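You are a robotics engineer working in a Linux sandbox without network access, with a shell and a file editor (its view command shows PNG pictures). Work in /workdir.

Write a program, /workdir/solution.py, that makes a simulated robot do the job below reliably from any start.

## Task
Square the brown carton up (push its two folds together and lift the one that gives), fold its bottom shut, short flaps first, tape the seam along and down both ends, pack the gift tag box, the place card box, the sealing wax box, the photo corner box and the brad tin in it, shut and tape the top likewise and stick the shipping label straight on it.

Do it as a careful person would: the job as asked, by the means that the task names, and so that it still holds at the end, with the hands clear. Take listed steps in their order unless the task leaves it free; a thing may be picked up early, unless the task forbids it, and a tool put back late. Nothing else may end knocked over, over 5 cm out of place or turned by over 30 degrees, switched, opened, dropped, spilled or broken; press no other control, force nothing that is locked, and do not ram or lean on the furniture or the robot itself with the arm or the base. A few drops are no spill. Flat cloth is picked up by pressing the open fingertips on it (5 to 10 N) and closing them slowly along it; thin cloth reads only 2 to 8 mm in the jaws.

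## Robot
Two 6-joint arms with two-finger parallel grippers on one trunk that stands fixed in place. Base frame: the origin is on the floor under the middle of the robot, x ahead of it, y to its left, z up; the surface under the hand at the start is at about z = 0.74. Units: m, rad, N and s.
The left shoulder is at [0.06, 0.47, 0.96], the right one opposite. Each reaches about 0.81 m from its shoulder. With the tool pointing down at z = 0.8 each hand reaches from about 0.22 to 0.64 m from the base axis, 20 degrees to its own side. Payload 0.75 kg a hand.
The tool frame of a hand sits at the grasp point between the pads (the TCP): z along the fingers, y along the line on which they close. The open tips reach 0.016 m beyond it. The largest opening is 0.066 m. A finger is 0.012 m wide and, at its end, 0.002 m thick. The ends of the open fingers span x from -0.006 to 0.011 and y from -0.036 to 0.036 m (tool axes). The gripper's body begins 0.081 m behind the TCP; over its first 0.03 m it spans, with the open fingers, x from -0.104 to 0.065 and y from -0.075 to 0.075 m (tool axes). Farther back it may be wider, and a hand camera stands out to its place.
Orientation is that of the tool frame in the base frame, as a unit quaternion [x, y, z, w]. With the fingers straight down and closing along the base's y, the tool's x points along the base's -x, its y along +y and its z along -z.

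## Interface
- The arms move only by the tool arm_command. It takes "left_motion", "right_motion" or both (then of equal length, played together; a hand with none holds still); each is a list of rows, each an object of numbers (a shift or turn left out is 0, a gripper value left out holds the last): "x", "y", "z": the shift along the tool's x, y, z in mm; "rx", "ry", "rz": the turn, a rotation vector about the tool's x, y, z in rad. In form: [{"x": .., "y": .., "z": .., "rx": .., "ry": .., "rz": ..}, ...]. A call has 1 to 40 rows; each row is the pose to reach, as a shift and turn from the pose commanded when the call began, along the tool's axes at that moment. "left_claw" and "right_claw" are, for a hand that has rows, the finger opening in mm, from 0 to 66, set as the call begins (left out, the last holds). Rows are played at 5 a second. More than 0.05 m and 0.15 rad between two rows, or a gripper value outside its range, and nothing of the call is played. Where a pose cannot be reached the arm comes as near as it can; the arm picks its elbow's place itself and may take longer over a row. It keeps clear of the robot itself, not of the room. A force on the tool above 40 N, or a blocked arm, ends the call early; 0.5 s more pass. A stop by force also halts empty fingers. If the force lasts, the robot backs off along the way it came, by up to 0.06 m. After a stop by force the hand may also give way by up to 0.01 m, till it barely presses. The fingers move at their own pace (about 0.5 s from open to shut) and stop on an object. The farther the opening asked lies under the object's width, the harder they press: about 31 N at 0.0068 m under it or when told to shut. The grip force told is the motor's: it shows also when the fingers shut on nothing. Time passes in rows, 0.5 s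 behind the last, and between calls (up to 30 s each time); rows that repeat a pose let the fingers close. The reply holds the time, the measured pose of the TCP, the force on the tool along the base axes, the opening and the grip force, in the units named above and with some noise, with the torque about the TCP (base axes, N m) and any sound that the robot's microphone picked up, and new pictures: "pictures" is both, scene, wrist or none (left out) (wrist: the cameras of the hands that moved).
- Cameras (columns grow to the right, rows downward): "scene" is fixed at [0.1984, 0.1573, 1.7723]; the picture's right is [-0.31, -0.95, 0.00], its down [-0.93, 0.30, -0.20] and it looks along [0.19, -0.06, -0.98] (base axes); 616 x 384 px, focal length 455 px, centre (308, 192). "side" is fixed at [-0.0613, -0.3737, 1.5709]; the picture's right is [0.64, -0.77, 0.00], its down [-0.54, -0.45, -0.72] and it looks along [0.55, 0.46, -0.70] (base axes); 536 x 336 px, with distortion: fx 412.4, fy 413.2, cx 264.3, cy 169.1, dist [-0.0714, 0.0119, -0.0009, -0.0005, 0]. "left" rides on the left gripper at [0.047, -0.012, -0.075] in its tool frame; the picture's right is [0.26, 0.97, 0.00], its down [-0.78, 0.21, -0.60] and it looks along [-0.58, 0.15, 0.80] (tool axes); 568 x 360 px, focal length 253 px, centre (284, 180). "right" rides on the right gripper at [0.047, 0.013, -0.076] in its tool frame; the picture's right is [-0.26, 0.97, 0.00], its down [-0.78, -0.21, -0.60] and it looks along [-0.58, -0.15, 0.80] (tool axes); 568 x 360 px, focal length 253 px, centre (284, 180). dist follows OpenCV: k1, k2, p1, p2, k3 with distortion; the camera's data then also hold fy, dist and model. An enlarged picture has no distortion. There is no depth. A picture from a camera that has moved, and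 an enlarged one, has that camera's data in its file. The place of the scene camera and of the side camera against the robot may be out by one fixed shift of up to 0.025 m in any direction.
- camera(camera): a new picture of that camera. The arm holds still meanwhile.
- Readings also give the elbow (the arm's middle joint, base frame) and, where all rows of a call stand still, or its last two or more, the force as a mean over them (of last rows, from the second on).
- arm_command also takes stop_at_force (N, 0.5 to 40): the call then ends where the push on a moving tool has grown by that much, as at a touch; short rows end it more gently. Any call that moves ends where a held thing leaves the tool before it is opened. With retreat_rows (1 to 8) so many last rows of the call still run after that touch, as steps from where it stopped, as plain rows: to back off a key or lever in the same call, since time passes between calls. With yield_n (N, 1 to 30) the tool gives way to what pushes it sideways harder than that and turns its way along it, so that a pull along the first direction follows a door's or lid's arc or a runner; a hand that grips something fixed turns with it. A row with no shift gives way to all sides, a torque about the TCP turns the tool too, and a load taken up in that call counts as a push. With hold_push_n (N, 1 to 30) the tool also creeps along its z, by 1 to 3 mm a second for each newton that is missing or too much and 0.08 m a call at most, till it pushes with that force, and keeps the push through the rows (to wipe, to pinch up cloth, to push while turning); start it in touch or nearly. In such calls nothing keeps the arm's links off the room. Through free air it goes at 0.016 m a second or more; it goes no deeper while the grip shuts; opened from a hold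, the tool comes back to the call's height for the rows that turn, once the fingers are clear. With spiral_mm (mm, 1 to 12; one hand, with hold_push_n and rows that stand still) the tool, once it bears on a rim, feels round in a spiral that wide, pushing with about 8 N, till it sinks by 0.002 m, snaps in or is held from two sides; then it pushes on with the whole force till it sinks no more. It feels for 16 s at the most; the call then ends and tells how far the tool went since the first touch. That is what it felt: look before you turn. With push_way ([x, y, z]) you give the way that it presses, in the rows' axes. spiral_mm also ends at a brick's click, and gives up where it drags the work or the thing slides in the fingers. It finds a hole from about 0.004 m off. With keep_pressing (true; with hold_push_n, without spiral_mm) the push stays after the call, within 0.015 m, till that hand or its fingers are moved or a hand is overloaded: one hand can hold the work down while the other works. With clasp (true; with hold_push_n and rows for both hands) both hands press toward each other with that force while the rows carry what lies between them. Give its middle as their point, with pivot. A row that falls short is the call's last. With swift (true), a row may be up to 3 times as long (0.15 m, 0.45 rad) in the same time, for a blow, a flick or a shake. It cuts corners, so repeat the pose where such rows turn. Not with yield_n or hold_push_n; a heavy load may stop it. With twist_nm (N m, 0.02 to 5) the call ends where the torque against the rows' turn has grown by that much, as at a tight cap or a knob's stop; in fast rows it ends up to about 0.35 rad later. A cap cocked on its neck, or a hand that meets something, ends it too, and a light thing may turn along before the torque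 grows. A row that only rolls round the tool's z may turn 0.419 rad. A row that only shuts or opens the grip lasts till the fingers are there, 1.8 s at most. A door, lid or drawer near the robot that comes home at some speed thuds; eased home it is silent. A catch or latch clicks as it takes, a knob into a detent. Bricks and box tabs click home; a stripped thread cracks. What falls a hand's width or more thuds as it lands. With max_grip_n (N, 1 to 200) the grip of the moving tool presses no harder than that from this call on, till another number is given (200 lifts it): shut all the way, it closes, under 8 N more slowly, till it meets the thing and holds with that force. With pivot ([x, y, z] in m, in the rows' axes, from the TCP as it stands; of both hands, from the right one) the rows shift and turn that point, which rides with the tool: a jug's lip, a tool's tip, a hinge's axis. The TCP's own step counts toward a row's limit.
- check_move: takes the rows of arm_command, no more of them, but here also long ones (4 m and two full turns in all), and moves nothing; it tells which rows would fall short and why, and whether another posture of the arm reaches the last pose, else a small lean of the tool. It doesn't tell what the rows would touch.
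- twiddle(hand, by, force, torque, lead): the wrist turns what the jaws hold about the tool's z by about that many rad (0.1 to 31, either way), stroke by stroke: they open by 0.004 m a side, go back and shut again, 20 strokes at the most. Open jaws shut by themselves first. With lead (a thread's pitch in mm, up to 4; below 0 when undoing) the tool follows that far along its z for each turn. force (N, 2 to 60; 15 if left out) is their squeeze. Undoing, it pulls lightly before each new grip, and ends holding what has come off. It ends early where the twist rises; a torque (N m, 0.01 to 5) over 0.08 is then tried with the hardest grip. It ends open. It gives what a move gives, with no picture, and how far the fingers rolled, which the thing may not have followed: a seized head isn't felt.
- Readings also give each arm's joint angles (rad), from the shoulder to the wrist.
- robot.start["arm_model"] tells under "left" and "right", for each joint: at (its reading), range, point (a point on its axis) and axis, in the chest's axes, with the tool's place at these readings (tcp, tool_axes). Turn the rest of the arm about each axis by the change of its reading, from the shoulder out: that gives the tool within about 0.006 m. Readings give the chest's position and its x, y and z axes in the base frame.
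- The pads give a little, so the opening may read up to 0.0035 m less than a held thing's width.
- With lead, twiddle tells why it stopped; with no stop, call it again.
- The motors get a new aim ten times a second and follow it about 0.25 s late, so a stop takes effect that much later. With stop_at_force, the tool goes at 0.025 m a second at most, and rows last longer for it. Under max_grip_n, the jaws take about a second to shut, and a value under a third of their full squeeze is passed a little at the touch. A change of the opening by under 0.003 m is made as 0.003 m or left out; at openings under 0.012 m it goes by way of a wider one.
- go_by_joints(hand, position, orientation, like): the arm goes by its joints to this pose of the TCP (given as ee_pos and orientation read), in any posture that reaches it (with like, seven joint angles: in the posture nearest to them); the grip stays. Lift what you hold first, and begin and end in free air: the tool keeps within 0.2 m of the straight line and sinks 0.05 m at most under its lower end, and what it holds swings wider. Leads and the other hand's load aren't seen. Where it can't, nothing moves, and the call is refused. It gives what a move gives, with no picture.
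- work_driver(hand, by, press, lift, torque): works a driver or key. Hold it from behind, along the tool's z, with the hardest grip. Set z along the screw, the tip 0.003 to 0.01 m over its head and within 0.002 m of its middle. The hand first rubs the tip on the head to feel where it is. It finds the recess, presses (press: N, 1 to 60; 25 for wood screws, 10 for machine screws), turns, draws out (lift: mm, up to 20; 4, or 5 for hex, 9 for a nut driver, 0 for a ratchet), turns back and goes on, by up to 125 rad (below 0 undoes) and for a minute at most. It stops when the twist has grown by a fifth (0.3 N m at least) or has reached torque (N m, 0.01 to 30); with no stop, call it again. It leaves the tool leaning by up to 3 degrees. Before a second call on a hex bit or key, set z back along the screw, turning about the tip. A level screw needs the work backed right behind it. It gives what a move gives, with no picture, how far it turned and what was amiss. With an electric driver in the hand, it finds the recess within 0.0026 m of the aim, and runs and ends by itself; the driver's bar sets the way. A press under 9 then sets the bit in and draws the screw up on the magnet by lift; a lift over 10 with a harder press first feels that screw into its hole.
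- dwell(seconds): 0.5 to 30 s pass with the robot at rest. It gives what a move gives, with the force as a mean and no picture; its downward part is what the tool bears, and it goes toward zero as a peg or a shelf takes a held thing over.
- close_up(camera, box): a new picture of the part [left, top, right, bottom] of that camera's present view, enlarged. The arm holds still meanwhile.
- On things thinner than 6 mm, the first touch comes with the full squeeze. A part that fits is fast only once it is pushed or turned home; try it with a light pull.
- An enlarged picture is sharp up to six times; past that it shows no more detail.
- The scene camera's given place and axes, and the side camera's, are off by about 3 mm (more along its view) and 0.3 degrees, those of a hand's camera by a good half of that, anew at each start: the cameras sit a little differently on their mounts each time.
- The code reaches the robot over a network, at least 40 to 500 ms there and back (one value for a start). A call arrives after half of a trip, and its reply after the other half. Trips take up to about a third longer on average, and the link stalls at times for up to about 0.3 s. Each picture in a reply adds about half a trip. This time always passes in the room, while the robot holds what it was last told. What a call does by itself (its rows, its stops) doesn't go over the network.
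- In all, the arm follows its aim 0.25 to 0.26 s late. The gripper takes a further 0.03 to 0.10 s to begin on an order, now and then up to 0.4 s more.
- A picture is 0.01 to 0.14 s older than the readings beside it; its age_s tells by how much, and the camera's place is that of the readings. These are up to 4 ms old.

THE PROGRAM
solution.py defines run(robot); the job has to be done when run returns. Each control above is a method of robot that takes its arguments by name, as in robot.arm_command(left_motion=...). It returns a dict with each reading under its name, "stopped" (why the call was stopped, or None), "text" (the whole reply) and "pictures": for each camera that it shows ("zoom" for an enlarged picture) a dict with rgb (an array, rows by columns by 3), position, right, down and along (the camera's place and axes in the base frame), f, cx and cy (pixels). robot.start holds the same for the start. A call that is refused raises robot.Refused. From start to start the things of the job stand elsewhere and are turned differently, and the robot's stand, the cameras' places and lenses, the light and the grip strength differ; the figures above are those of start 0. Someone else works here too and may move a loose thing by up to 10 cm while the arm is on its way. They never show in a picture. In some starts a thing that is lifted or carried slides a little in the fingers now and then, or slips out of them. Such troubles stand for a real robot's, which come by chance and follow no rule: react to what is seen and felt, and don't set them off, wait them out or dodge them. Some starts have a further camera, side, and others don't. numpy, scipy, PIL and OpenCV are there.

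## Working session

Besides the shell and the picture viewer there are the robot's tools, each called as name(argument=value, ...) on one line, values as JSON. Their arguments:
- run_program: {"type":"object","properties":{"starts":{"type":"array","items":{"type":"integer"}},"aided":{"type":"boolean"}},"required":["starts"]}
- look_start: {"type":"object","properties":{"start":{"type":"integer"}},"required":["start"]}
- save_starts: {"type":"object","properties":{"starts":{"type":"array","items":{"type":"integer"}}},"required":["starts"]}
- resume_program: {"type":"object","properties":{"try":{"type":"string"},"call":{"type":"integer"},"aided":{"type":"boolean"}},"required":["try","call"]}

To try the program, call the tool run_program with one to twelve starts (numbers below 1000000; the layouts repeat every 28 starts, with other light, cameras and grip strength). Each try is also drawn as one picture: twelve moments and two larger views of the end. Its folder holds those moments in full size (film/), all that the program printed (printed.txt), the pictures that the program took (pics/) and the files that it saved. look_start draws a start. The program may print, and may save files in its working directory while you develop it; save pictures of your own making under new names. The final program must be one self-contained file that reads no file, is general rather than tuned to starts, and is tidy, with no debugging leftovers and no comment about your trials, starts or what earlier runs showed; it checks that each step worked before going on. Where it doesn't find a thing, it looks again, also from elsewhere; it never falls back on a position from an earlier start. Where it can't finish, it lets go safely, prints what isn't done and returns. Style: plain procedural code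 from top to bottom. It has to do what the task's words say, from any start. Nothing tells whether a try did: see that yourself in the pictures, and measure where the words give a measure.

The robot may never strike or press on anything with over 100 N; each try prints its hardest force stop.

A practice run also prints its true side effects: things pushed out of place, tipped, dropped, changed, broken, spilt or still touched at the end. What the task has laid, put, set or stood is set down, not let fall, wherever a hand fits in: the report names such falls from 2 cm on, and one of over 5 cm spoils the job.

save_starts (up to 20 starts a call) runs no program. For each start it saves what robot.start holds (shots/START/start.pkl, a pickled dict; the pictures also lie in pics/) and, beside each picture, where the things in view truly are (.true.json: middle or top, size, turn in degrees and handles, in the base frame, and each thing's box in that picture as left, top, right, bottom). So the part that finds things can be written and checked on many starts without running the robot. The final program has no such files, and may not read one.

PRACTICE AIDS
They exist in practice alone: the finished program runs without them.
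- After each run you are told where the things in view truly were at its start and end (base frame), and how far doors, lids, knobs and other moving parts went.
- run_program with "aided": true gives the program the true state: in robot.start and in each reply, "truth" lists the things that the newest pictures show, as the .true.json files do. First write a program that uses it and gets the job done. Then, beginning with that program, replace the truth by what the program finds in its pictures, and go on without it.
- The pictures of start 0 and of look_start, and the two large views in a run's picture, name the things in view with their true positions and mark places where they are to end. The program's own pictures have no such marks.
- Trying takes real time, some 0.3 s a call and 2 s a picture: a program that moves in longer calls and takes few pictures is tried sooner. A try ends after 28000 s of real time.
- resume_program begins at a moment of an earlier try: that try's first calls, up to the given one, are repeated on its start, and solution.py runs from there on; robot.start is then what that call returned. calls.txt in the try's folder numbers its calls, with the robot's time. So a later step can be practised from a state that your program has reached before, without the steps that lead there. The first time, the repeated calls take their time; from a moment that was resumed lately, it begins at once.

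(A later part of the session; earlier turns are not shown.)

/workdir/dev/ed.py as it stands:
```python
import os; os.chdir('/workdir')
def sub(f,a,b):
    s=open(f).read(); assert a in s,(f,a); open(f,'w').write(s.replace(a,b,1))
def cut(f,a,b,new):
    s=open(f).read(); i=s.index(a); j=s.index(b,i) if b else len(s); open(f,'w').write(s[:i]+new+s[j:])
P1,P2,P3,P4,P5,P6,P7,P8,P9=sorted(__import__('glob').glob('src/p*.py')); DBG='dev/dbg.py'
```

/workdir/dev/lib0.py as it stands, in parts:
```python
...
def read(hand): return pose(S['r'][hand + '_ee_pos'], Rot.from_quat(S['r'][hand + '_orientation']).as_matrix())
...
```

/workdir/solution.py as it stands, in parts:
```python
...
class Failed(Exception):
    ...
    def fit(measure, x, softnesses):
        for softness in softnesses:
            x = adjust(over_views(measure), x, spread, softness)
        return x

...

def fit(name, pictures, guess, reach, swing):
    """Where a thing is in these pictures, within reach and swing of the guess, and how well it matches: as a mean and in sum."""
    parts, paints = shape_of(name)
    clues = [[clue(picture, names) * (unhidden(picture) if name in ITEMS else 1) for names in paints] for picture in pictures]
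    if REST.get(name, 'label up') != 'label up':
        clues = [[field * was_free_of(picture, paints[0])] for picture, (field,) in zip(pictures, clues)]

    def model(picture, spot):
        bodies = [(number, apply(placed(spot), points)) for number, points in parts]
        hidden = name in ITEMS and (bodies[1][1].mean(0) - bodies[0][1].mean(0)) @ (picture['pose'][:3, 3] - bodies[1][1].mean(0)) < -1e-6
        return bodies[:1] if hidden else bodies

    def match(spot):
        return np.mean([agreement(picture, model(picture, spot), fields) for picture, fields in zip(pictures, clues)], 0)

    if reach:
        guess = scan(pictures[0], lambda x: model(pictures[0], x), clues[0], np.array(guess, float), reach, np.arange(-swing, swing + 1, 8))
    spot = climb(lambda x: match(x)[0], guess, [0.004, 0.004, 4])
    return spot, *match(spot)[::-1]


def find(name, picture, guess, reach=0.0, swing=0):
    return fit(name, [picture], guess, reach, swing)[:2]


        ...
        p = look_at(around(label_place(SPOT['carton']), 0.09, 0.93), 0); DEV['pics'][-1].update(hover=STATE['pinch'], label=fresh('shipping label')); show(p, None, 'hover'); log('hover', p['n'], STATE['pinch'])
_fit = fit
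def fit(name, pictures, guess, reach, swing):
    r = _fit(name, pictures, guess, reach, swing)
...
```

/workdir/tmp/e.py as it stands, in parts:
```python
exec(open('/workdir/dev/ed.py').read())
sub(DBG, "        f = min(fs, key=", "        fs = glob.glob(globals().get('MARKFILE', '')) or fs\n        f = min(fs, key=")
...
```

```bash
cd /workdir && cat src/p5_carton.py
```

```text
# ------------------------------------------------------------------ squaring and turning the carton

PLACE = {}      # where on the table each part of the job is done


def come_near(ways, opening):
    """Bring both hands to the start of their ways, which is in free air."""
    for hand, way in ways.items():
        approach(hand, way)
    jaws(left=opening, right=opening)


def still_there(within=0.012):
    """See whether the carton has stayed where it was, and the hands near it did not have to leave for that look."""
    before, hands = SPOT['carton'], [aim(hand) for hand in SIDE]
    return apart(see_carton(untouched=True), before) < within and np.allclose(hands, [aim(hand) for hand in SIDE])


def come_to_carton(plan, opening):
    """Bring both hands to the start of the ways that the plan gives for the carton's spot, again if it is moved meanwhile."""
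    for _ in range(4):
        ways = plan(SPOT['carton'][:3])
        come_near(ways, opening)
        if still_there():
            return ways
    raise Failed('the carton keeps being moved')


def span():
    return np.linalg.norm(fingertip('left') - fingertip('right'))


def rise(*hands, by=0.1):
    for hand in hands:
        push(hand, np.zeros(3))
    go(**{hand: shifted(aim(hand), by * Z) for hand in hands})


def nudge(hand, start, move, name):
    """Come down beside a thing with shut fingertips, and push them along this move."""
    points = [start + 0.12 * Z, start, start + move, start + 0.6 * move + 0.12 * Z]
    ways = [[tip(p, tool(bearing(start - SHOULDER[hand]) + turn, tilt)) for p in points] for tilt in (5, 20, 35, 50) for turn in (0, -40, 40)]
    way = max(ways, key=lambda way: min(spare(hand, way, 0, (name,)), spare(hand, way[:2], 0), 0.08))
    if room(hand, way[1:2], 0) < -0.002:
        raise Failed(f'there is no room for a hand beside the {name}')
    approach(hand, way, 0)
    go(0.008, **{hand: way[1:3]})
    go(**{hand: way[3]})
    park(hand)


def clasp(spot, across, z, turned, off):
    """Both hands flat on the carton's end walls, so far off them, having turned it away from the robot by so much."""
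    a = heading(spot[2])
    forth = rot(a, turned * DEG) @ heading(spot[2] - 90)
    poses = {}
    for hand, side in SIDE.items():
        R = frame(-side * a * np.cos(10 * DEG) + forth * np.sin(10 * DEG), forth)
        poses[hand] = pose(at(spot, side * (LENGTH / 2 + off), across, z) - R @ [-0.004, 0, 0.015], R)
    return poses


def clasp_spare(spot, across, z):
    ways = together([clasp(spot, across, z, 0, 0.02), clasp(spot, across, z, 0, -0.008), clasp(spot, across, 0.915, 90, 0)])
    return min(spare(hand, way, 0.046, ('carton',)) for hand, way in ways.items())


def plan_middle():
    """Choose the place between the tray and the tape gun where the carton is turned over."""
    near = max(STATE['mat'][0] - MAT_SIZE[0] / 2 + 0.08, 0.4)
    spots = [np.array([x, SPOT['tray'][1] - y, 90]) for x in near + np.arange(0, 0.07, 0.02) for y in np.arange(0.24, 0.33, 0.01)]
    PLACE['middle'] = max(spots, key=lambda spot: clasp_spare(spot, 0, 0.853) - 0.5 * spot[0])


def floor_room(spot):
    """How far the carton would be from the other things if it stood at this spot."""
    a, b = (0.185, 0.123) if STATE['stance'] == 'flat' else (LENGTH / 2, BREADTH / 2)
    return clearance(apply(placed(spot), shell((-a, a), (-b, b), (0.745, 0.746), 0.03)), ('table', 'carton'))


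def floor_path(goal):
    """Spots from the carton's place to the goal that keep it clear of the other things."""
    spot, t = SPOT['carton'][:3], np.linspace(0, 1, 9)[:, None]
    paths = [spot + (goal - spot) * np.minimum(1, t * pace) for pace in ([1, 1, 1], [1, 1, 2], [2, 2, 1])]
    return max(paths, key=lambda path: min(0.02, *map(floor_room, path[1:])))


def slide_flat(goal):
    """Press two fingertips on the flat carton and slide it to the goal."""
    path, ways = floor_path(goal), {}
    for hand, side in SIDE.items():
        points = [at(step, 0.07 * side, 0, TABLE + 0.014) for step in path]
        points = [points[0] + 0.06 * Z, points[0] + 0.012 * Z] + points
        ways[hand] = choose(hand, [[touch(p, tool(bearing(points[6] - SHOULDER[hand]) + turn, tilt)) for p in points]
                                   for tilt in (25, 35, 45) for turn in (0, 20 * side)], 0, ('table', 'carton'))
        approach(hand, ways[hand])
    jaws(left=0, right=0)
    if not still_there():
        return
    go(**{hand: way[1] for hand, way in ways.items()})
    for hand in SIDE:
        push(hand, -6 * Z)
    go(0.008, **{hand: way[2] for hand, way in ways.items()})
    go(0.012, **{hand: way[3:] for hand, way in ways.items()})
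    behind = {hand: (aim(hand) - actual(hand))[:3, 3] * [1, 1, 0] for hand in SIDE}
    go(0.012, **{hand: shifted(aim(hand), np.clip(behind[hand], -0.015, 0.015)) for hand in SIDE})
    rise(*SIDE, by=0.08)
    expect_carton('flat', goal)


def fold_tool(spot, hand, tilt, turn=0):
    return tool(spot[2] + 90 + 90 * SIDE[hand] + turn, tilt, -90 * SIDE[hand])


def folds(spot, angle, squeeze=0.0, slid=0.0, height=0.749, slopes=(0.2, 0.2)):
    """Where the fingertips hold the two folds with the walls at this angle, if they aim into them by squeeze, at these slopes."""
    across, sunk = -0.025 - squeeze / 2, np.interp(angle, (20, 60, 100, 130), (0, 0.005, 0.005, 0))
    low = TABLE + np.interp(angle, (25, 70), (0.0025, 0.0055))
    high = max(height, 0.7435 - sunk + 0.15 * np.sin(angle * DEG))
    return dict(left=at(spot, 0.18 + slid - squeeze, across, low + squeeze * slopes[0]),
                right=at(spot, -0.042 + slid + squeeze - 0.15 * np.cos(angle * DEG), across, high + squeeze * slopes[1]))


def fold_ways(spot, hand, angle=0, wide=0.012):
    """Ways for a hand to come down beside its fold; the left one so wide of it."""
    p = folds(spot, angle, -0.012 * (angle > 0))[hand] + wide * (hand == 'left') * heading(spot[2])
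    return [[tip(p + up * Z, fold_tool(spot, hand, tilt, turn)) for up in (0.08, 0.014, 0)]
            for turn in (0, 15 * SIDE[hand]) for tilt in ((33, 30) if hand == 'left' else (30, 26))]


def squaring_spare(spot):
    """What there is to spare in opening the carton out at this spot, and in clasping it afterward."""
    opened = np.r_[at(spot, 0.06 + drift_for(spot), 0, 0)[:2], spot[2]]
    clasping = [spare(hand, [T], 0.046, ('carton',)) + 0.05 for hand, T in clasp(opened, 0, 0.853, 0, 0.02).items()]
    return [8 * floor_room(spot)] + clasping + [max(spare(hand, way[2:], 0, ('table', 'carton')) for way in fold_ways(spot, hand)[1::2])
                                                for hand in SIDE]


def drift_for(spot):
    """How far the carton is slid to the right while it opens, so that it ends up in the middle."""
    return np.clip(PLACE['middle'][1] - spot[1] - 0.07, -0.06, 0)


def open_out(height, wide):
    """Push the two folds together, lift the right one, which gives, and take it well over the top, as it springs back."""
    spot, start = SPOT['carton'][:3], SPOT['carton'][3] * (STATE['stance'] == 'lying')
    if start:
        spot = np.r_[at(spot, 0.075 * np.cos(start * DEG) - 0.07, 0, 0)[:2], spot[2]]
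    a, drift, slopes = heading(spot[2]), drift_for(spot) * (start < 60), [0.2, 0.2]
    ways = {hand: choose(hand, fold_ways(spot, hand, start, wide), 0, ('table', 'carton'), 0.04) for hand in SIDE}
    high = choose('right', [[tip(folds(spot, angle, 0, drift)['right'], fold_tool(spot, 'right', 45, turn)) for angle in (90, 140)]
                            for turn in (0, -15, -30)], 0, ('carton',))[0]

    def hands(angles, squeezes):
        stations = []
        for angle, squeeze in np.broadcast(angles, squeezes):
            points = folds(spot, angle, squeeze / 1000, drift * np.interp(angle, (60, 90), (0, 1)), height + 0.0008, slopes)
            lean = between(ways['right'][-1], high, np.interp(angle, (max(start, 30), 130), (0, 1)))
            stations.append(dict(left=tip(points['left'], ways['left'][-1][:3, :3]), right=tip(points['right'], lean[:3, :3])))
        return together(stations)

    def withdraw():
        go(0.006, **hands([0], -8))
        go(0.01, **{hand: [aim(hand) @ pose(-0.03 * Z), shifted(aim(hand) @ pose(-0.03 * Z), 0.06 * Z)] for hand in SIDE})

    approach('left', ways['left'])
    approach('right', ways['right'] + hands([90, 140], 0)['right'])
    jaws(left=0, right=0)
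    if not still_there():
        return
    go(0.015, **{hand: way[1] for hand, way in ways.items()})
    let_down(0.005, left=ways['left'][2], right=hands([start], -12 * (start > 0))['right'][0])
    if not start:
        if fingertip('left')[2] > TABLE + 0.006:
            return rise(*SIDE, by=0.08)
        slopes[:] = min(0.2, 0.8 * sag('left', -a) - 0.2), 0.8 * sag('right', a) - 0.17
        go(0.004, left=hands([0], 4)['left'])
        go(0.005, **hands([0], 14))
        for _ in range(2):
            miss = height + 0.0005 - fingertip('right')[2]
            if abs(miss) < 0.0016:
                break
            go(0.005, **hands([0], 2))
            slopes[1] += np.clip(miss / 0.014, -0.25, 0.25)
            down = hands([0], 0)['right'][0]
            go(0.005, right=[shifted(down, -0.003 * a), shifted(down, 0.014 * Z - 0.003 * a)])
            let_down(0.005, right=down)
            go(0.005, **hands([0], 14))
        flat, firm = span(), min(1, 29 / max(np.linalg.norm(STATE['readings'][hand + '_wrist_force']) for hand in SIDE))
        go(0.01, **hands([4, 6, 8, 10, 12, 15, 18, 21, 25], firm * np.array([15, 16, 17, 18, 18, 15, 12, 10, 8])))
        if not 0.004 < flat - span() < 0.015:
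            go(0.01, **hands([15, 8, 3, 0], [10, 10, 10, 6]))
            return withdraw()
    expect_carton('lying', np.r_[at(spot, 0.06 + drift, 0, 0)[:2], spot[2]], wall=80)
    go(0.012, **hands(np.r_[np.arange(start or 29, 94, 3), 95], 4))
    go(0.02, left=[shifted(aim('left'), 0.01 * a + 0.03 * Z), shifted(aim('left'), 0.14 * a + 0.18 * Z)])
    go(0.015, right=hands([*range(100, 141, 5), 140, *range(135, 94, -5)], 2)['right']
       + [shifted(hands([92], 0)['right'][0], 0.05 * Z - 0.02 * a)])


def stands_open():
    """See how the carton is: flat, partly open, or well open, which is what this tells."""
    if STATE['stance'] == 'lying':
        seen = see_carton(walls=(80, 55, 30, 8))
        if seen[3] > 10:
            return seen[3] > 70
        expect_carton('flat', seen)
    see_carton()
    return False


def square_up():
    plan_middle()
    x = PLACE['middle'][0]
    goal = best_plan(lambda spot: squaring_spare(spot) + [0.25 - 0.014 * abs(spot[2] - 90), 0.2 - 3 * abs(spot[0] - x)],
                     [(x + dx, SPOT['tray'][1] - y, turn) for dx in (-0.02, 0.01) for y in (0.32, 0.34) for turn in (84, 90, 96)],
                     [0.015, 0.01, 4])
    enough = min(0.04, min(squaring_spare(goal)) - 0.03)
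    tries = STATE.setdefault('fold tries', [*zip((0.749, 0.749, 0.7503, 0.7477, 0.749, 0.7515, 0.7465, 0.749), (0.012, 0.018, 0.018, 0.012) * 2)])
    for _ in tries:
        if stands_open():
            return
        for _ in range(4 * (STATE['stance'] == 'flat')):
            if apart(SPOT['carton'], goal) < 0.008 or apart(SPOT['carton'], goal) < 0.03 and min(squaring_spare(SPOT['carton'][:3])) > enough:
                break
            slide_flat(goal)
            see_carton()
        tries.append(tries.pop(0))
        open_out(*tries[-1])
        park()
    raise Failed('the carton did not open out')


def turn_over(stance, across, z, goal, goal_z, top, raised=0.0):
    """Clasp the carton by its end walls and give it a quarter turn into this stance. The goal is where the clasped points end up.

    A raised clasp is farther from the carton's middle and has the fingers closer together, so it is made firmer."""
    def plan(spot):
        lean = max(0, BREADTH / 4 * np.cos(SPOT['carton'][3] * DEG)) * (STATE['stance'] == 'lying')
        start = np.r_[at(spot, -lean, across, 0)[:2], spot[2]]
        end, firm = goal + 0.7 * raised * X, 0.4 * raised
        return together([clasp(start, 0, z + up, 0, off) for up, off in ((0.12, 0.036 + lean), (raised, 0.02 + lean), (0.7 * raised, -0.008))]
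                        + [clasp(start + (end - start) * t / 90, 0, top + raised / 2, t, -0.008 - firm * t / 90) for t in range(0, 91, 5)]
                        + [clasp(end, 0, goal_z + up, 90, off) for up, off in ((0, -0.008 - firm / 2), (0, 0.025), (0.13, 0.04))])

    left, right = come_to_carton(plan, 0.046 - 0.8 * raised).values()
    go(0.02, left=left[1], right=right[1])
    settle(*SIDE)
    if any(map(blocked, SIDE)):
        go(0.01, **{hand: aim(hand) @ pose(-0.02 * Z) for hand in SIDE})
        raise Failed('something is in the way beside the carton')
    go(0.005, left=left[2], right=right[2])
    try:
        go(0.015, left=left[3:-3], right=right[3:-3])
    finally:
        if span() > LENGTH - 0.008 and gap(aim('left'), left[2])[1] > 50 * DEG:
            expect_carton(stance, PLACE['middle'], np.zeros(4))
    go(0.008, left=left[-3:-1], right=right[-3:-1])
    go(left=left[-1], right=right[-1])
    park()
    see_carton()
    if STATE['stance'] != stance:
        raise Failed('the carton slipped out of the hands')


def shove(by):
    """Push the lying carton along the table with one hand's fingertips, so far to the left."""
    spot, hand = SPOT['carton'][:3], 'right' if by > 0 else 'left'
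    side = SIDE[hand]
    wall = side * LENGTH / 2 - 0.06 * np.cos(SPOT['carton'][3] * DEG)
    way = choose(hand, [[tip(at(spot, wall + shift, 0, z), tool(spot[2] + 90 + 90 * side + turn, tilt))
                         for shift, z in ((0.025 * side, 0.92), (0.025 * side, 0.775), (by, 0.775), (by + 0.03 * side, 0.79), (by + 0.03 * side, 0.92))]
                        for tilt in (40, 50) for turn in (0, 20 * side)], 0, ('carton',))
    approach(hand, way, 0)
    if still_there():
        go(0.02, **{hand: way[1]})
        go(0.01, **{hand: way[2:]})
        expect_carton('lying', np.r_[at(spot, by, 0, 0)[:2], spot[2]], wall=SPOT['carton'][3])
    park(hand)
    see_carton()


def stand_on_top():
    """Stand the carton on its top flaps. Where a hand would come down on something, the clasp is raised."""
    def clasping(check, z):
        return min(check(hand, [T], 0.046, ('carton',)) for hand, T in clasp(SPOT['carton'], 0, z, 0, 0.025).items())

    goal = PLACE['middle']
    if STATE['stance'] == 'lying':
        for _ in range(3):
            by = (goal - SPOT['carton'][:3])[:2] @ heading(SPOT['carton'][2])[:2]
            if abs(by) < 0.015 or clasping(spare, 0.875) > -0.02:
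                break
            shove(by)
        turn_over('inverted', 0, 0.853, goal + [0.025, 0, 0], 0.864, 0.92, 0.015 * (clasping(room, 0.853) < 0.006))
    picture = look_at(around(goal, 0.24, 0.97), 0)
    lying, standing = (fit_carton([picture], stance, np.r_[goal, 85, np.zeros(4)], 0.12, 18) for stance in ('lying', 'inverted'))
    if lying[2] > standing[2]:
        expect_carton('lying', lying[0], wall=lying[0][3])
        raise Failed('the carton did not turn over')
    expect_carton('inverted', standing[0])


def swinging_ways(hand, spot, end, line, reach, count=2):
    """Ways for shut fingertips to push a wall round, ahead of its middle, then close in on it and shift it to the end spot."""
    side, turn = SIDE[hand], end[2] - spot[2]
    stations = [(0, 0, 0.02, 0.05), (0, 0, 0.02, 0), *[(t, 0, 0.003, 0) for t in np.linspace(0, 1, count)],
                (1, 0, -0.004, 0), (1, 1, -0.004, 0), (1, 1, 0.02, 0), (1, 1, 0.02, 0.05)]

    def fingers(turned, shift, off, up, tilt, follow):
        now, lead = line + turned * turn, np.clip((1 - turned) * turn, -22, 22)
        p = on_top(spot + shift * (end - spot), 0, 0, up - 0.022) + side * (reach + off) / np.cos(lead * DEG) * heading(now + lead)
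        return tip(p, tool(follow * (now - 90) - 90 * side, tilt))

    return [[fingers(*station, tilt, follow) for station in stations] for follow in (0.5, 0.3) for tilt in (45, 38, 55)]


def best_stroke(goal):
    """Of the strokes that the arms can make: how much nearer the best brings the carton to the goal, its ways, and where it ends."""
    spot, strokes = SPOT['carton'][:3], [(0, None, None)]
    for quarter, reach in ((0, LENGTH / 2), (90, BREADTH / 2)):
        line = (spot[2] + quarter) % 180
        for part in (1, 0.5, 0) * int(abs(line - 90) < 62):
            turn = part * (np.clip(line + goal[2] - spot[2], 36, 144) - line)
            along = heading(line + turn)
            end = spot + along * (along @ (goal - spot)) + turn * Z
            ways = {hand: choose(hand, swinging_ways(hand, spot, end, line, reach, 19), 0, ('carton',)) for hand in SIDE}
            if all(ease(hand, way)[1] is not None for hand, way in ways.items()):
                strokes.append((apart(spot, goal) - apart(end, goal), ways, end))
                break
    return max(strokes, key=lambda stroke: stroke[0])


def swing_to(goal):
    """Take the carton between two fingertips and turn it, stroke by stroke, until it stands at the goal."""
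    for _ in range(9):
        gain, ways, end = best_stroke(goal)
        if gain < 0.014:
            return park()
        come_near(ways, 0)
        if not still_there():
            continue
        go(**{hand: way[1] for hand, way in ways.items()})
        go(0.006, **{hand: way[2] for hand, way in ways.items()})
        go(0.012, **{hand: way[3:] for hand, way in ways.items()})
        expect_carton(STATE['stance'], end)
        see_carton()
    raise Failed('the carton could not be turned round')


def turn_to(goal):
    """Standing on its flaps near the table's edge, the carton is turned in the middle, so that none drops over the edge."""
    if STATE['stance'] == 'inverted' and SPOT['carton'][0] < STATE['mat'][0] - 0.163:
        for turn in SPOT['carton'][2], goal[2]:
            swing_to(np.r_[PLACE['middle'][:2], turn])
    swing_to(goal)


def stand_upright():
    goal = PLACE['middle']
    if STATE['stance'] == 'inverted':
        turn_to(goal)
        turn_over('on its side', -0.03, 0.864, goal + [0.02, 0, 0], 0.8465, 0.915)
    if STATE['stance'] == 'on its side':
        turn_over('upright', -0.033, 0.851, goal + [0.0325, 0, 0], 0.824, 0.9)
```

```bash
cd /workdir && cat src/p8_packing.py
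```

```text
# ------------------------------------------------------------------ packing

# The things are stacked in the middle, where the short flaps don't reach when they are creased. For each: its place along
# and across the carton, the height of its underside when let go, how far from its middle it is held, and the hand's best tilt.
STACK = {'gift tag box': (-0.023, 0.012, 0.759, 0.025, 22), 'sealing wax box': (0.031, 0.009, 0.761, 0.028, 22),
         'place card box': (-0.003, 0.005, 0.783, 0.027, 12), 'photo corner box': (-0.002, -0.022, 0.811, 0.02, 4),
         'brad tin': (-0.002, 0.035, 0.811, 0, 12)}
OVER_UNDERSIDE, OVER_FLAPS = 0.008, 0.945


def opening_for(name):
    return min(0.066, ITEMS[name][1] + 0.016)


def grasping_ways(name, off, tilts, lifted):
    """Ways for the left hand to come down on a thing, so far beyond its middle, and to lift it to this height."""
    spot = SPOT[name]
    turns = (0, -25, 25, -50, 50, -75, 75) if name == 'brad tin' else [wrap(spot[2], 180) + half for half in (0, -180, 180)]
    return [[tip(np.r_[spot[:2], z + OVER_UNDERSIDE] + off * heading(turn), tool(turn, tilt))
             for z in (TRAY_FLOOR + 0.08, TRAY_FLOOR, lifted)] for tilt in tilts for turn in turns if abs(turn) < 150]


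def picking_way(name):
    off, best = STACK[name][3:]
    tilts = sorted(range(max(best - 10, 0), 31, 2), key=lambda tilt: abs(tilt - best - 0.5))
    return choose('left', grasping_ways(name, off, tilts, OVER_FLAPS), opening_for(name), (name, 'tray', 'table'), 0.04)


def packing_way(spot, name, picking, more=0):
    """The left hand, tilted as in picking a thing up if the carton has room for that, lowers it in, shifts it and sets it down."""
    along, across, z, off, best = STACK[name]
    tilt = np.clip(np.arccos(np.clip(-picking[0][2, 2], -1, 1)) / DEG, best, 22) + more
    return [tip(at(spot, shift, across + off, level + OVER_UNDERSIDE), tool(spot[2] - 90, tilt))
            for shift, level in ((0, OVER_FLAPS), (0, z + 0.03), (along, z + 0.022), (along, z))]


def make_room(names):
    """See that the carton stands where the left hand reaches into it, but is not in its way at the things."""
    pickings = {name: picking_way(name) for name in names}
    hands = np.vstack([apply(way[1], hand_points('left', 0.066)) for way in pickings.values()])

    def margins(spot):
        return ([ease('left', packing_way(spot, name, way)[::3])[0] for name, way in pickings.items()]
                + [4 * floor_room(spot), 2 * (spot[0] - STATE['mat'][0] + 0.18), 0.25 - 0.005 * abs(spot[2] - 90),
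                   5 * distance(hands, spot, LENGTH / 2, BREADTH / 2, 0.915) - 0.02, spare('left', drag_way([spot]), 0.04, ('carton',))])

    now = min(margins(SPOT['carton'][:3]))
    if now < 0.03:
        starts = [(x, SPOT['tray'][1] - y, turn) for x in (0.36, 0.4) for y in (0.23, 0.26, 0.29, 0.32, 0.36) for turn in (75, 90, 105)]
        goal = best_plan(margins, starts, [0.02, 0.02, 6])
        if min(margins(goal)) < 0.035 and len(names) > 1:
            make_room(names[:-1])
        elif min(margins(goal)) > now + 0.015:
            drag_to(goal)


def holds(name):
    return abs(width('left') - ITEMS[name][1] + 0.001) < 0.005


def pick_up(name, way):
    """Tells whether the left hand has lifted the thing."""
    over, down, up = STATE['picking'] = way[:3]
    approach('left', way, opening_for(name))
    if not still_in_view(name, 'left'):
        return False
    go(0.015, left=down)
    settle('left')
    if not blocked('left'):
        jaws(left=0)
    if holds(name):
        go(0.02, left=up)
    if not holds(name):
        jaws(left=opening_for(name))
        go(left=up)
        return False
    del BLOCKS[name]
    ARM['left']['held'] = apply(inverse(down) @ placed(SPOT[name]), shape_of(name)[0][0][1])
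    return True


def put_thing_down():
    name = STATE['to pack'][0]
    over, down, up = STATE['picking']
    approach('left', [up, down])
    go(0.015, left=down)
    ARM['left']['held'] = np.zeros((0, 3))
    jaws(left=opening_for(name))
    go(left=up)
    remember(name, SPOT[name])


def bring_back(name):
    """Fetch a thing that has got too far off to be packed from there, and set it down where it first lay."""
    spot, first = SPOT[name], STATE['first spots'][name]
    goal = np.r_[first[:2], spot[2] + wrap(first[2] - spot[2], 180)]
    back = placed(goal, 0.004) @ inverse(placed(spot))
    ways = [way + [back @ way[2], back @ way[1]] for way in grasping_ways(name, 0, (35, 45, 55), 0.8)]
    way = max(ways, key=lambda way: min(ease('left', way)[0], 8 * room('left', way[:3], opening_for(name), (name, 'tray', 'table')), 0.04))
    if pick_up(name, way):
        go(left=way[3])
        STATE['picking'], SPOT[name] = [back @ T for T in way[:3]], goal
        put_thing_down()


def search_thing(name):
    """Find a thing to pack that may have fallen, however it has come to rest."""
    def best(pictures, guess, reach):
        fits = {}
        for REST[name] in ITEM_RESTS:
            fits[REST[name]] = fit(name, pictures, guess, reach, 180)
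        REST[name] = max(fits, key=lambda rest: fits[rest][2])
        return fits[REST[name]][:2]

    first = STATE['first spots'][name]
    for step in None, (0, 0), (0, -0.1), (0.1, 0), (-0.1, 0), tuple(see_carton()[:2] - first[:2]):
        spot = best([look_down(first[:2] + step) if step else look_at(around(first, 0.25), 0)], first, 0.3)[0]
        BLOCKS[name] = [part_of(spot, 0, 0, 0.05, 0.05, 0.85)]
        near = look_down(spot)
        park()
        spot, match = best([look_at(around(spot, 0.1), 0), near], spot, 0.05)
        if match > 0.22:
            return remember(name, spot)
    raise Failed(f'the {name} is not to be seen')


def topple(name):
    """Push over a thing that stands on its side or end, to where there is room for it."""
    (spot, a, b, top), skip = BLOCKS[name][0], (name, 'tray', 'table')
    middle = np.r_[spot[:2], top - 0.009]

    def worth(way):
        fallen = corners((-a, 0, a), way * (b + np.linspace(0, top - TRAY_FLOOR, 5)), (TRAY_FLOOR,))
        free = min(clearance(apply(placed(spot), fallen), skip), clearance(middle[None] - way * (b + 0.02) * heading(spot[2] + 90), skip))
        return min(free, 0.005) + 0.002 * way * np.sign((STATE['first spots'][name] - spot)[:2] @ heading(spot[2] + 90)[:2]) + 0.001 * way

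    toward = max((1, -1), key=worth) * heading(spot[2] + 90)
    nudge('left', middle - (b + 0.015) * toward, 0.05 * toward, name)


def carry_over(way):
    """Bring a thing over the carton, so high that it clears the flaps even if it hangs from the fingers."""
    start = ease('left', way)[1]
    if start is None:
        raise Failed('the left hand cannot reach into the carton')
    for q in ARM['left']['q'], start:
        travel('left', q - [0, 0.16, 0, 0, 0, 0])
    return start


def pack_one(name):
    """Put one thing into the carton. Tells whether it got there."""
    if not pick_up(name, picking_way(name)):
        return False
    spot = see_carton()
    ways = [packing_way(spot, name, STATE['picking'], more) for more in (0, 4, 8)]
    over, *down = way = max(ways, key=lambda way: min(ease('left', way)[0], 0.02))
    start = carry_over(way)
    if not holds(name):
        ARM['left']['held'] = np.zeros((0, 3))
        return False
    if not still_there(0.016):
        raise Failed('the carton has been moved')
    hop('left', start)
    go(0.015, left=down[:-1])
    settle('left')
    if not blocked('left'):
        go(0.01, left=down[-1])
    if holds(name) and actual('left')[2, 3] - down[-1][2, 3] > 0.018:
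        raise Failed(f'the {name} does not go down into the carton')
    ARM['left']['held'] = np.zeros((0, 3))
    jaws(left=min(0.066, ITEMS[name][1] + 0.008))
    go(0.015, left=[shifted(down[-1], 0.045 * Z), over])
    return True


def pack():
    left = STATE.setdefault('to pack', list(STACK))
    STATE.setdefault('first spots', dict(SPOT))
    for _ in range(len(left) + 8):
        park()
        name, before = left[0], STATE.get('tried')
        STATE['tried'] = name
        if name == before:
            search_thing(name)
        else:
            look_for(name, swing=88)
        if distance(np.r_[SPOT[name][:2], TABLE][None], *BLOCKS['carton'][0]) < -0.015:
            del BLOCKS[left.pop(0)]
        elif 'label' not in REST[name]:
            topple(name)
        elif ease('left', picking_way(name))[0] < -0.03:
            bring_back(name)
        else:
            make_room(left)
            if pack_one(name):
                left.pop(0)
        if not left:
            park()
            return see_carton()
    raise Failed(f'the {left[0]} could not be packed')


# ------------------------------------------------------------------ the label

def pinching(spot, z, turn, tilt, roll=0, back=0.0):
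    """The right hand's fingertips above and below the near right corner of a label at this spot and height."""
    corner = apply(placed(spot, z), [-0.048 - 0.002 * (turn > 80), -0.022, 0])
    return tip(corner - back * heading(spot[2] + turn), tool(spot[2] + turn, tilt, roll - 90))


def label_place(spot):
    return np.r_[at(spot, 0, -0.015, 0)[:2], spot[2] - 180]


def laying_way(place, turn, flip):
    """The label comes down with its hanging end held up, and is levelled as it lands. Then the open fingers are drawn off it."""
    return [pinching(place, on_top(place, 0, 0, up)[2], turn, 65, flip + roll, back) for up, roll, back in
            ((0.12, 0, 0), (0.08, -25, 0), (0.045, -20, 0), (0.025, -10, 0), (0.008, 0, 0), (0.012, 0, 0.05), (0.1, 0, 0.06))]


def dab(spot, along, across):
    """The left hand's fingertips on the label."""
    return tip(on_top(spot, along, across - 0.015, 0.002), tool(-80, 40))


def peeling_ways(spot):
    """Ways to pinch the label and draw it off its feeder, by the fingers' angle to its length, the hand's roll and its tilt."""
    drawn = np.r_[spot[:2] + 0.02 * heading(spot[2])[:2], spot[2]]
    stations = (spot, 0.1, 0.035), (spot, 0, 0.032), (spot, 0, 0), (spot, 0.02, 0), (drawn, 0.06, 0), (drawn, 0.2, 0)
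    turns = [turn for turn in (65, 75) if room('right', laying_way(label_place(SPOT['carton']), turn, 0), 0.012, ('carton',)) > 0.012]
    return {(turn, flip, tilt): [pinching(place, LABEL_HEIGHT + up, turn, tilt, flip, back) for place, up, back in stations]
            for flip in (0, 180) for turn in turns + [85] for tilt in (70, 65, 60)}


def label_on_feeder():
    picture = look_at(around(SPOT['label'], 0.1, LABEL_HEIGHT), 0)
    face = corners(np.arange(-0.05, 0.05, 0.005), np.arange(-0.03, 0.03, 0.005), (LABEL_HEIGHT,))
    return sample(picture, share(picture, 'white'), apply(placed(SPOT['label']), face)).mean() > 0.5


def peel_label():
    """Take the label off its feeder. Gives the angle between the fingers and the label's length, and the hand's roll."""
    for _ in range(4):
        look_for('label')
        spot = SPOT['label']
        ways = peeling_ways(spot)
        tried = STATE.setdefault('pinches tried', [])
        way = choose('right', [way for key, way in ways.items() if key[:2] not in tried[-1:]], 0.02, ('feeder',), 0.22)
        tried.append(next(key[:2] for key, option in ways.items() if option is way))
        approach('right', way, 0.02)
        go(0.02, right=way[1])
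        settle('right')
        if blocked('right'):
            raise Failed('something is in the way beside the label')
        look_for('label', reach=0.03, swing=8)
        if apart(SPOT['label'], spot) > 0.008:
            go(right=way[0])
        else:
            go(0.008, right=way[2])
            settle('right')
            jaws(right=0)
            go(0.01, right=way[3:])
            if not label_on_feeder():
                hanging = corners((-0.057, 0.057), (-0.038, 0.038), (-0.03, 0))
                ARM['right']['held'] = apply(inverse(way[2]) @ placed(spot, LABEL_HEIGHT), hanging)
                return tried[-1]
        park('right')
    raise Failed('the label could not be taken')


def lay_label(turn, flip):
    """Lay the label on the carton. The left hand holds it there while the right one lets go."""
    spot = see_carton()
    over, *down, out, away = way = laying_way(label_place(spot), turn, flip)
    approach('right', way)
    if not still_there(0.03):
        raise Failed('the carton has been moved')
    expect_carton('upright', spot)
    go(0.02, right=down[0])
    settle('right')
    ARM['right']['held'] = np.zeros((0, 3))
    try:
        go(0.006, right=down[1:])
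        hold = dab(spot, -0.025, 0.015)
        approach('left', [shifted(hold, 0.06 * Z + 0.04 * Y), hold], 0)
        press('left', hold, 8)
    finally:
        jaws(right=0.012)
    go(0.005, right=out)
    go(right=away)
    hop('right', ARM['right']['q'] - [0.6, 0.1, 0, 0, 0, 0])
    park('right')
    rise('left', by=0.02)


def smooth_label():
    """Press the label down from its middle outward."""
    spot = SPOT['carton']
    if gap(aim('left'), dab(spot, 0, 0))[0] > 0.08:
        spot = see_carton()
        approach('left', [shifted(dab(spot, 0, 0), up * Z) for up in (0.06, 0)], 0)
    for along, across in [(0, 0)] + [(along, across) for along in (-0.022, 0.022, -0.046, 0.046) for across in (0.026, -0.026)]:
        press('left', dab(spot, along, across), 6)
        rise('left', by=0.02)
    rise('left', by=0.06)
    park()


def stick_label():
    """The carton is first turned so that the hand that lays the label keeps clear of the trunk."""
    if 'pinch' not in STATE:
        see_carton()
        swing_to(np.r_[max(PLACE['taping'][0], 0.39), PLACE['taping'][1], 165])
        STATE['pinch'] = peel_label()
    if len(ARM['right']['held']):
        lay_label(*STATE['pinch'])
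    smooth_label()
    place = label_place(see_carton())
    seen, match = find('stuck label', look_at(around(place, 0.12, 0.85), 0), place, 0.04, 24)
    if match < LABEL_MATCH or abs(seen[2] - place[2]) > 5:
        STATE['doubts'].append('the label does not seem to be straight on the carton')
```

```bash
cd /workdir && cat > tmp/e1.py <<'EOF'
exec(open('/workdir/dev/ed.py').read())
sub(P4, "def fit(name, pictures, guess, reach, swing):", "def fit_thing(name, pictures, guess, reach, swing):")
sub(P4, "    return fit(name, [picture], guess, reach, swing)[:2]", "    return fit_thing(name, [picture], guess, reach, swing)[:2]")
sub(P8, "= fit(name, pictures, guess, reach, 180)", "= fit_thing(name, pictures, guess, reach, 180)")
sub(DBG, "_fit = fit\ndef fit(name,", "_fit = fit_thing\ndef fit_thing(name,")
EOF
python3 tmp/e1.py && ./mk final && grep -n "fit(" solution.py | head; python3 -m pyflakes solution.py; wc solution.py; grep -c "" solution.py; cp -r src src_bak_180
```

```text
749:    def fit(measure, x, softnesses):
757:    slanted = fit(lambda view, _: line_slant(view)[0], np.zeros(17), (0.15, 0.05))
761:    spaced = fit(lambda view, _: line_misses(view), slanted, (3, 1))
763:    x = fit(line_misses, max((fit(line_misses, start, (6, 2)) for start in starts), key=hits), (0.6, 0.3))
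  2614  15702 119247 solution.py
2614
python3.13: No module named pyflakes
```

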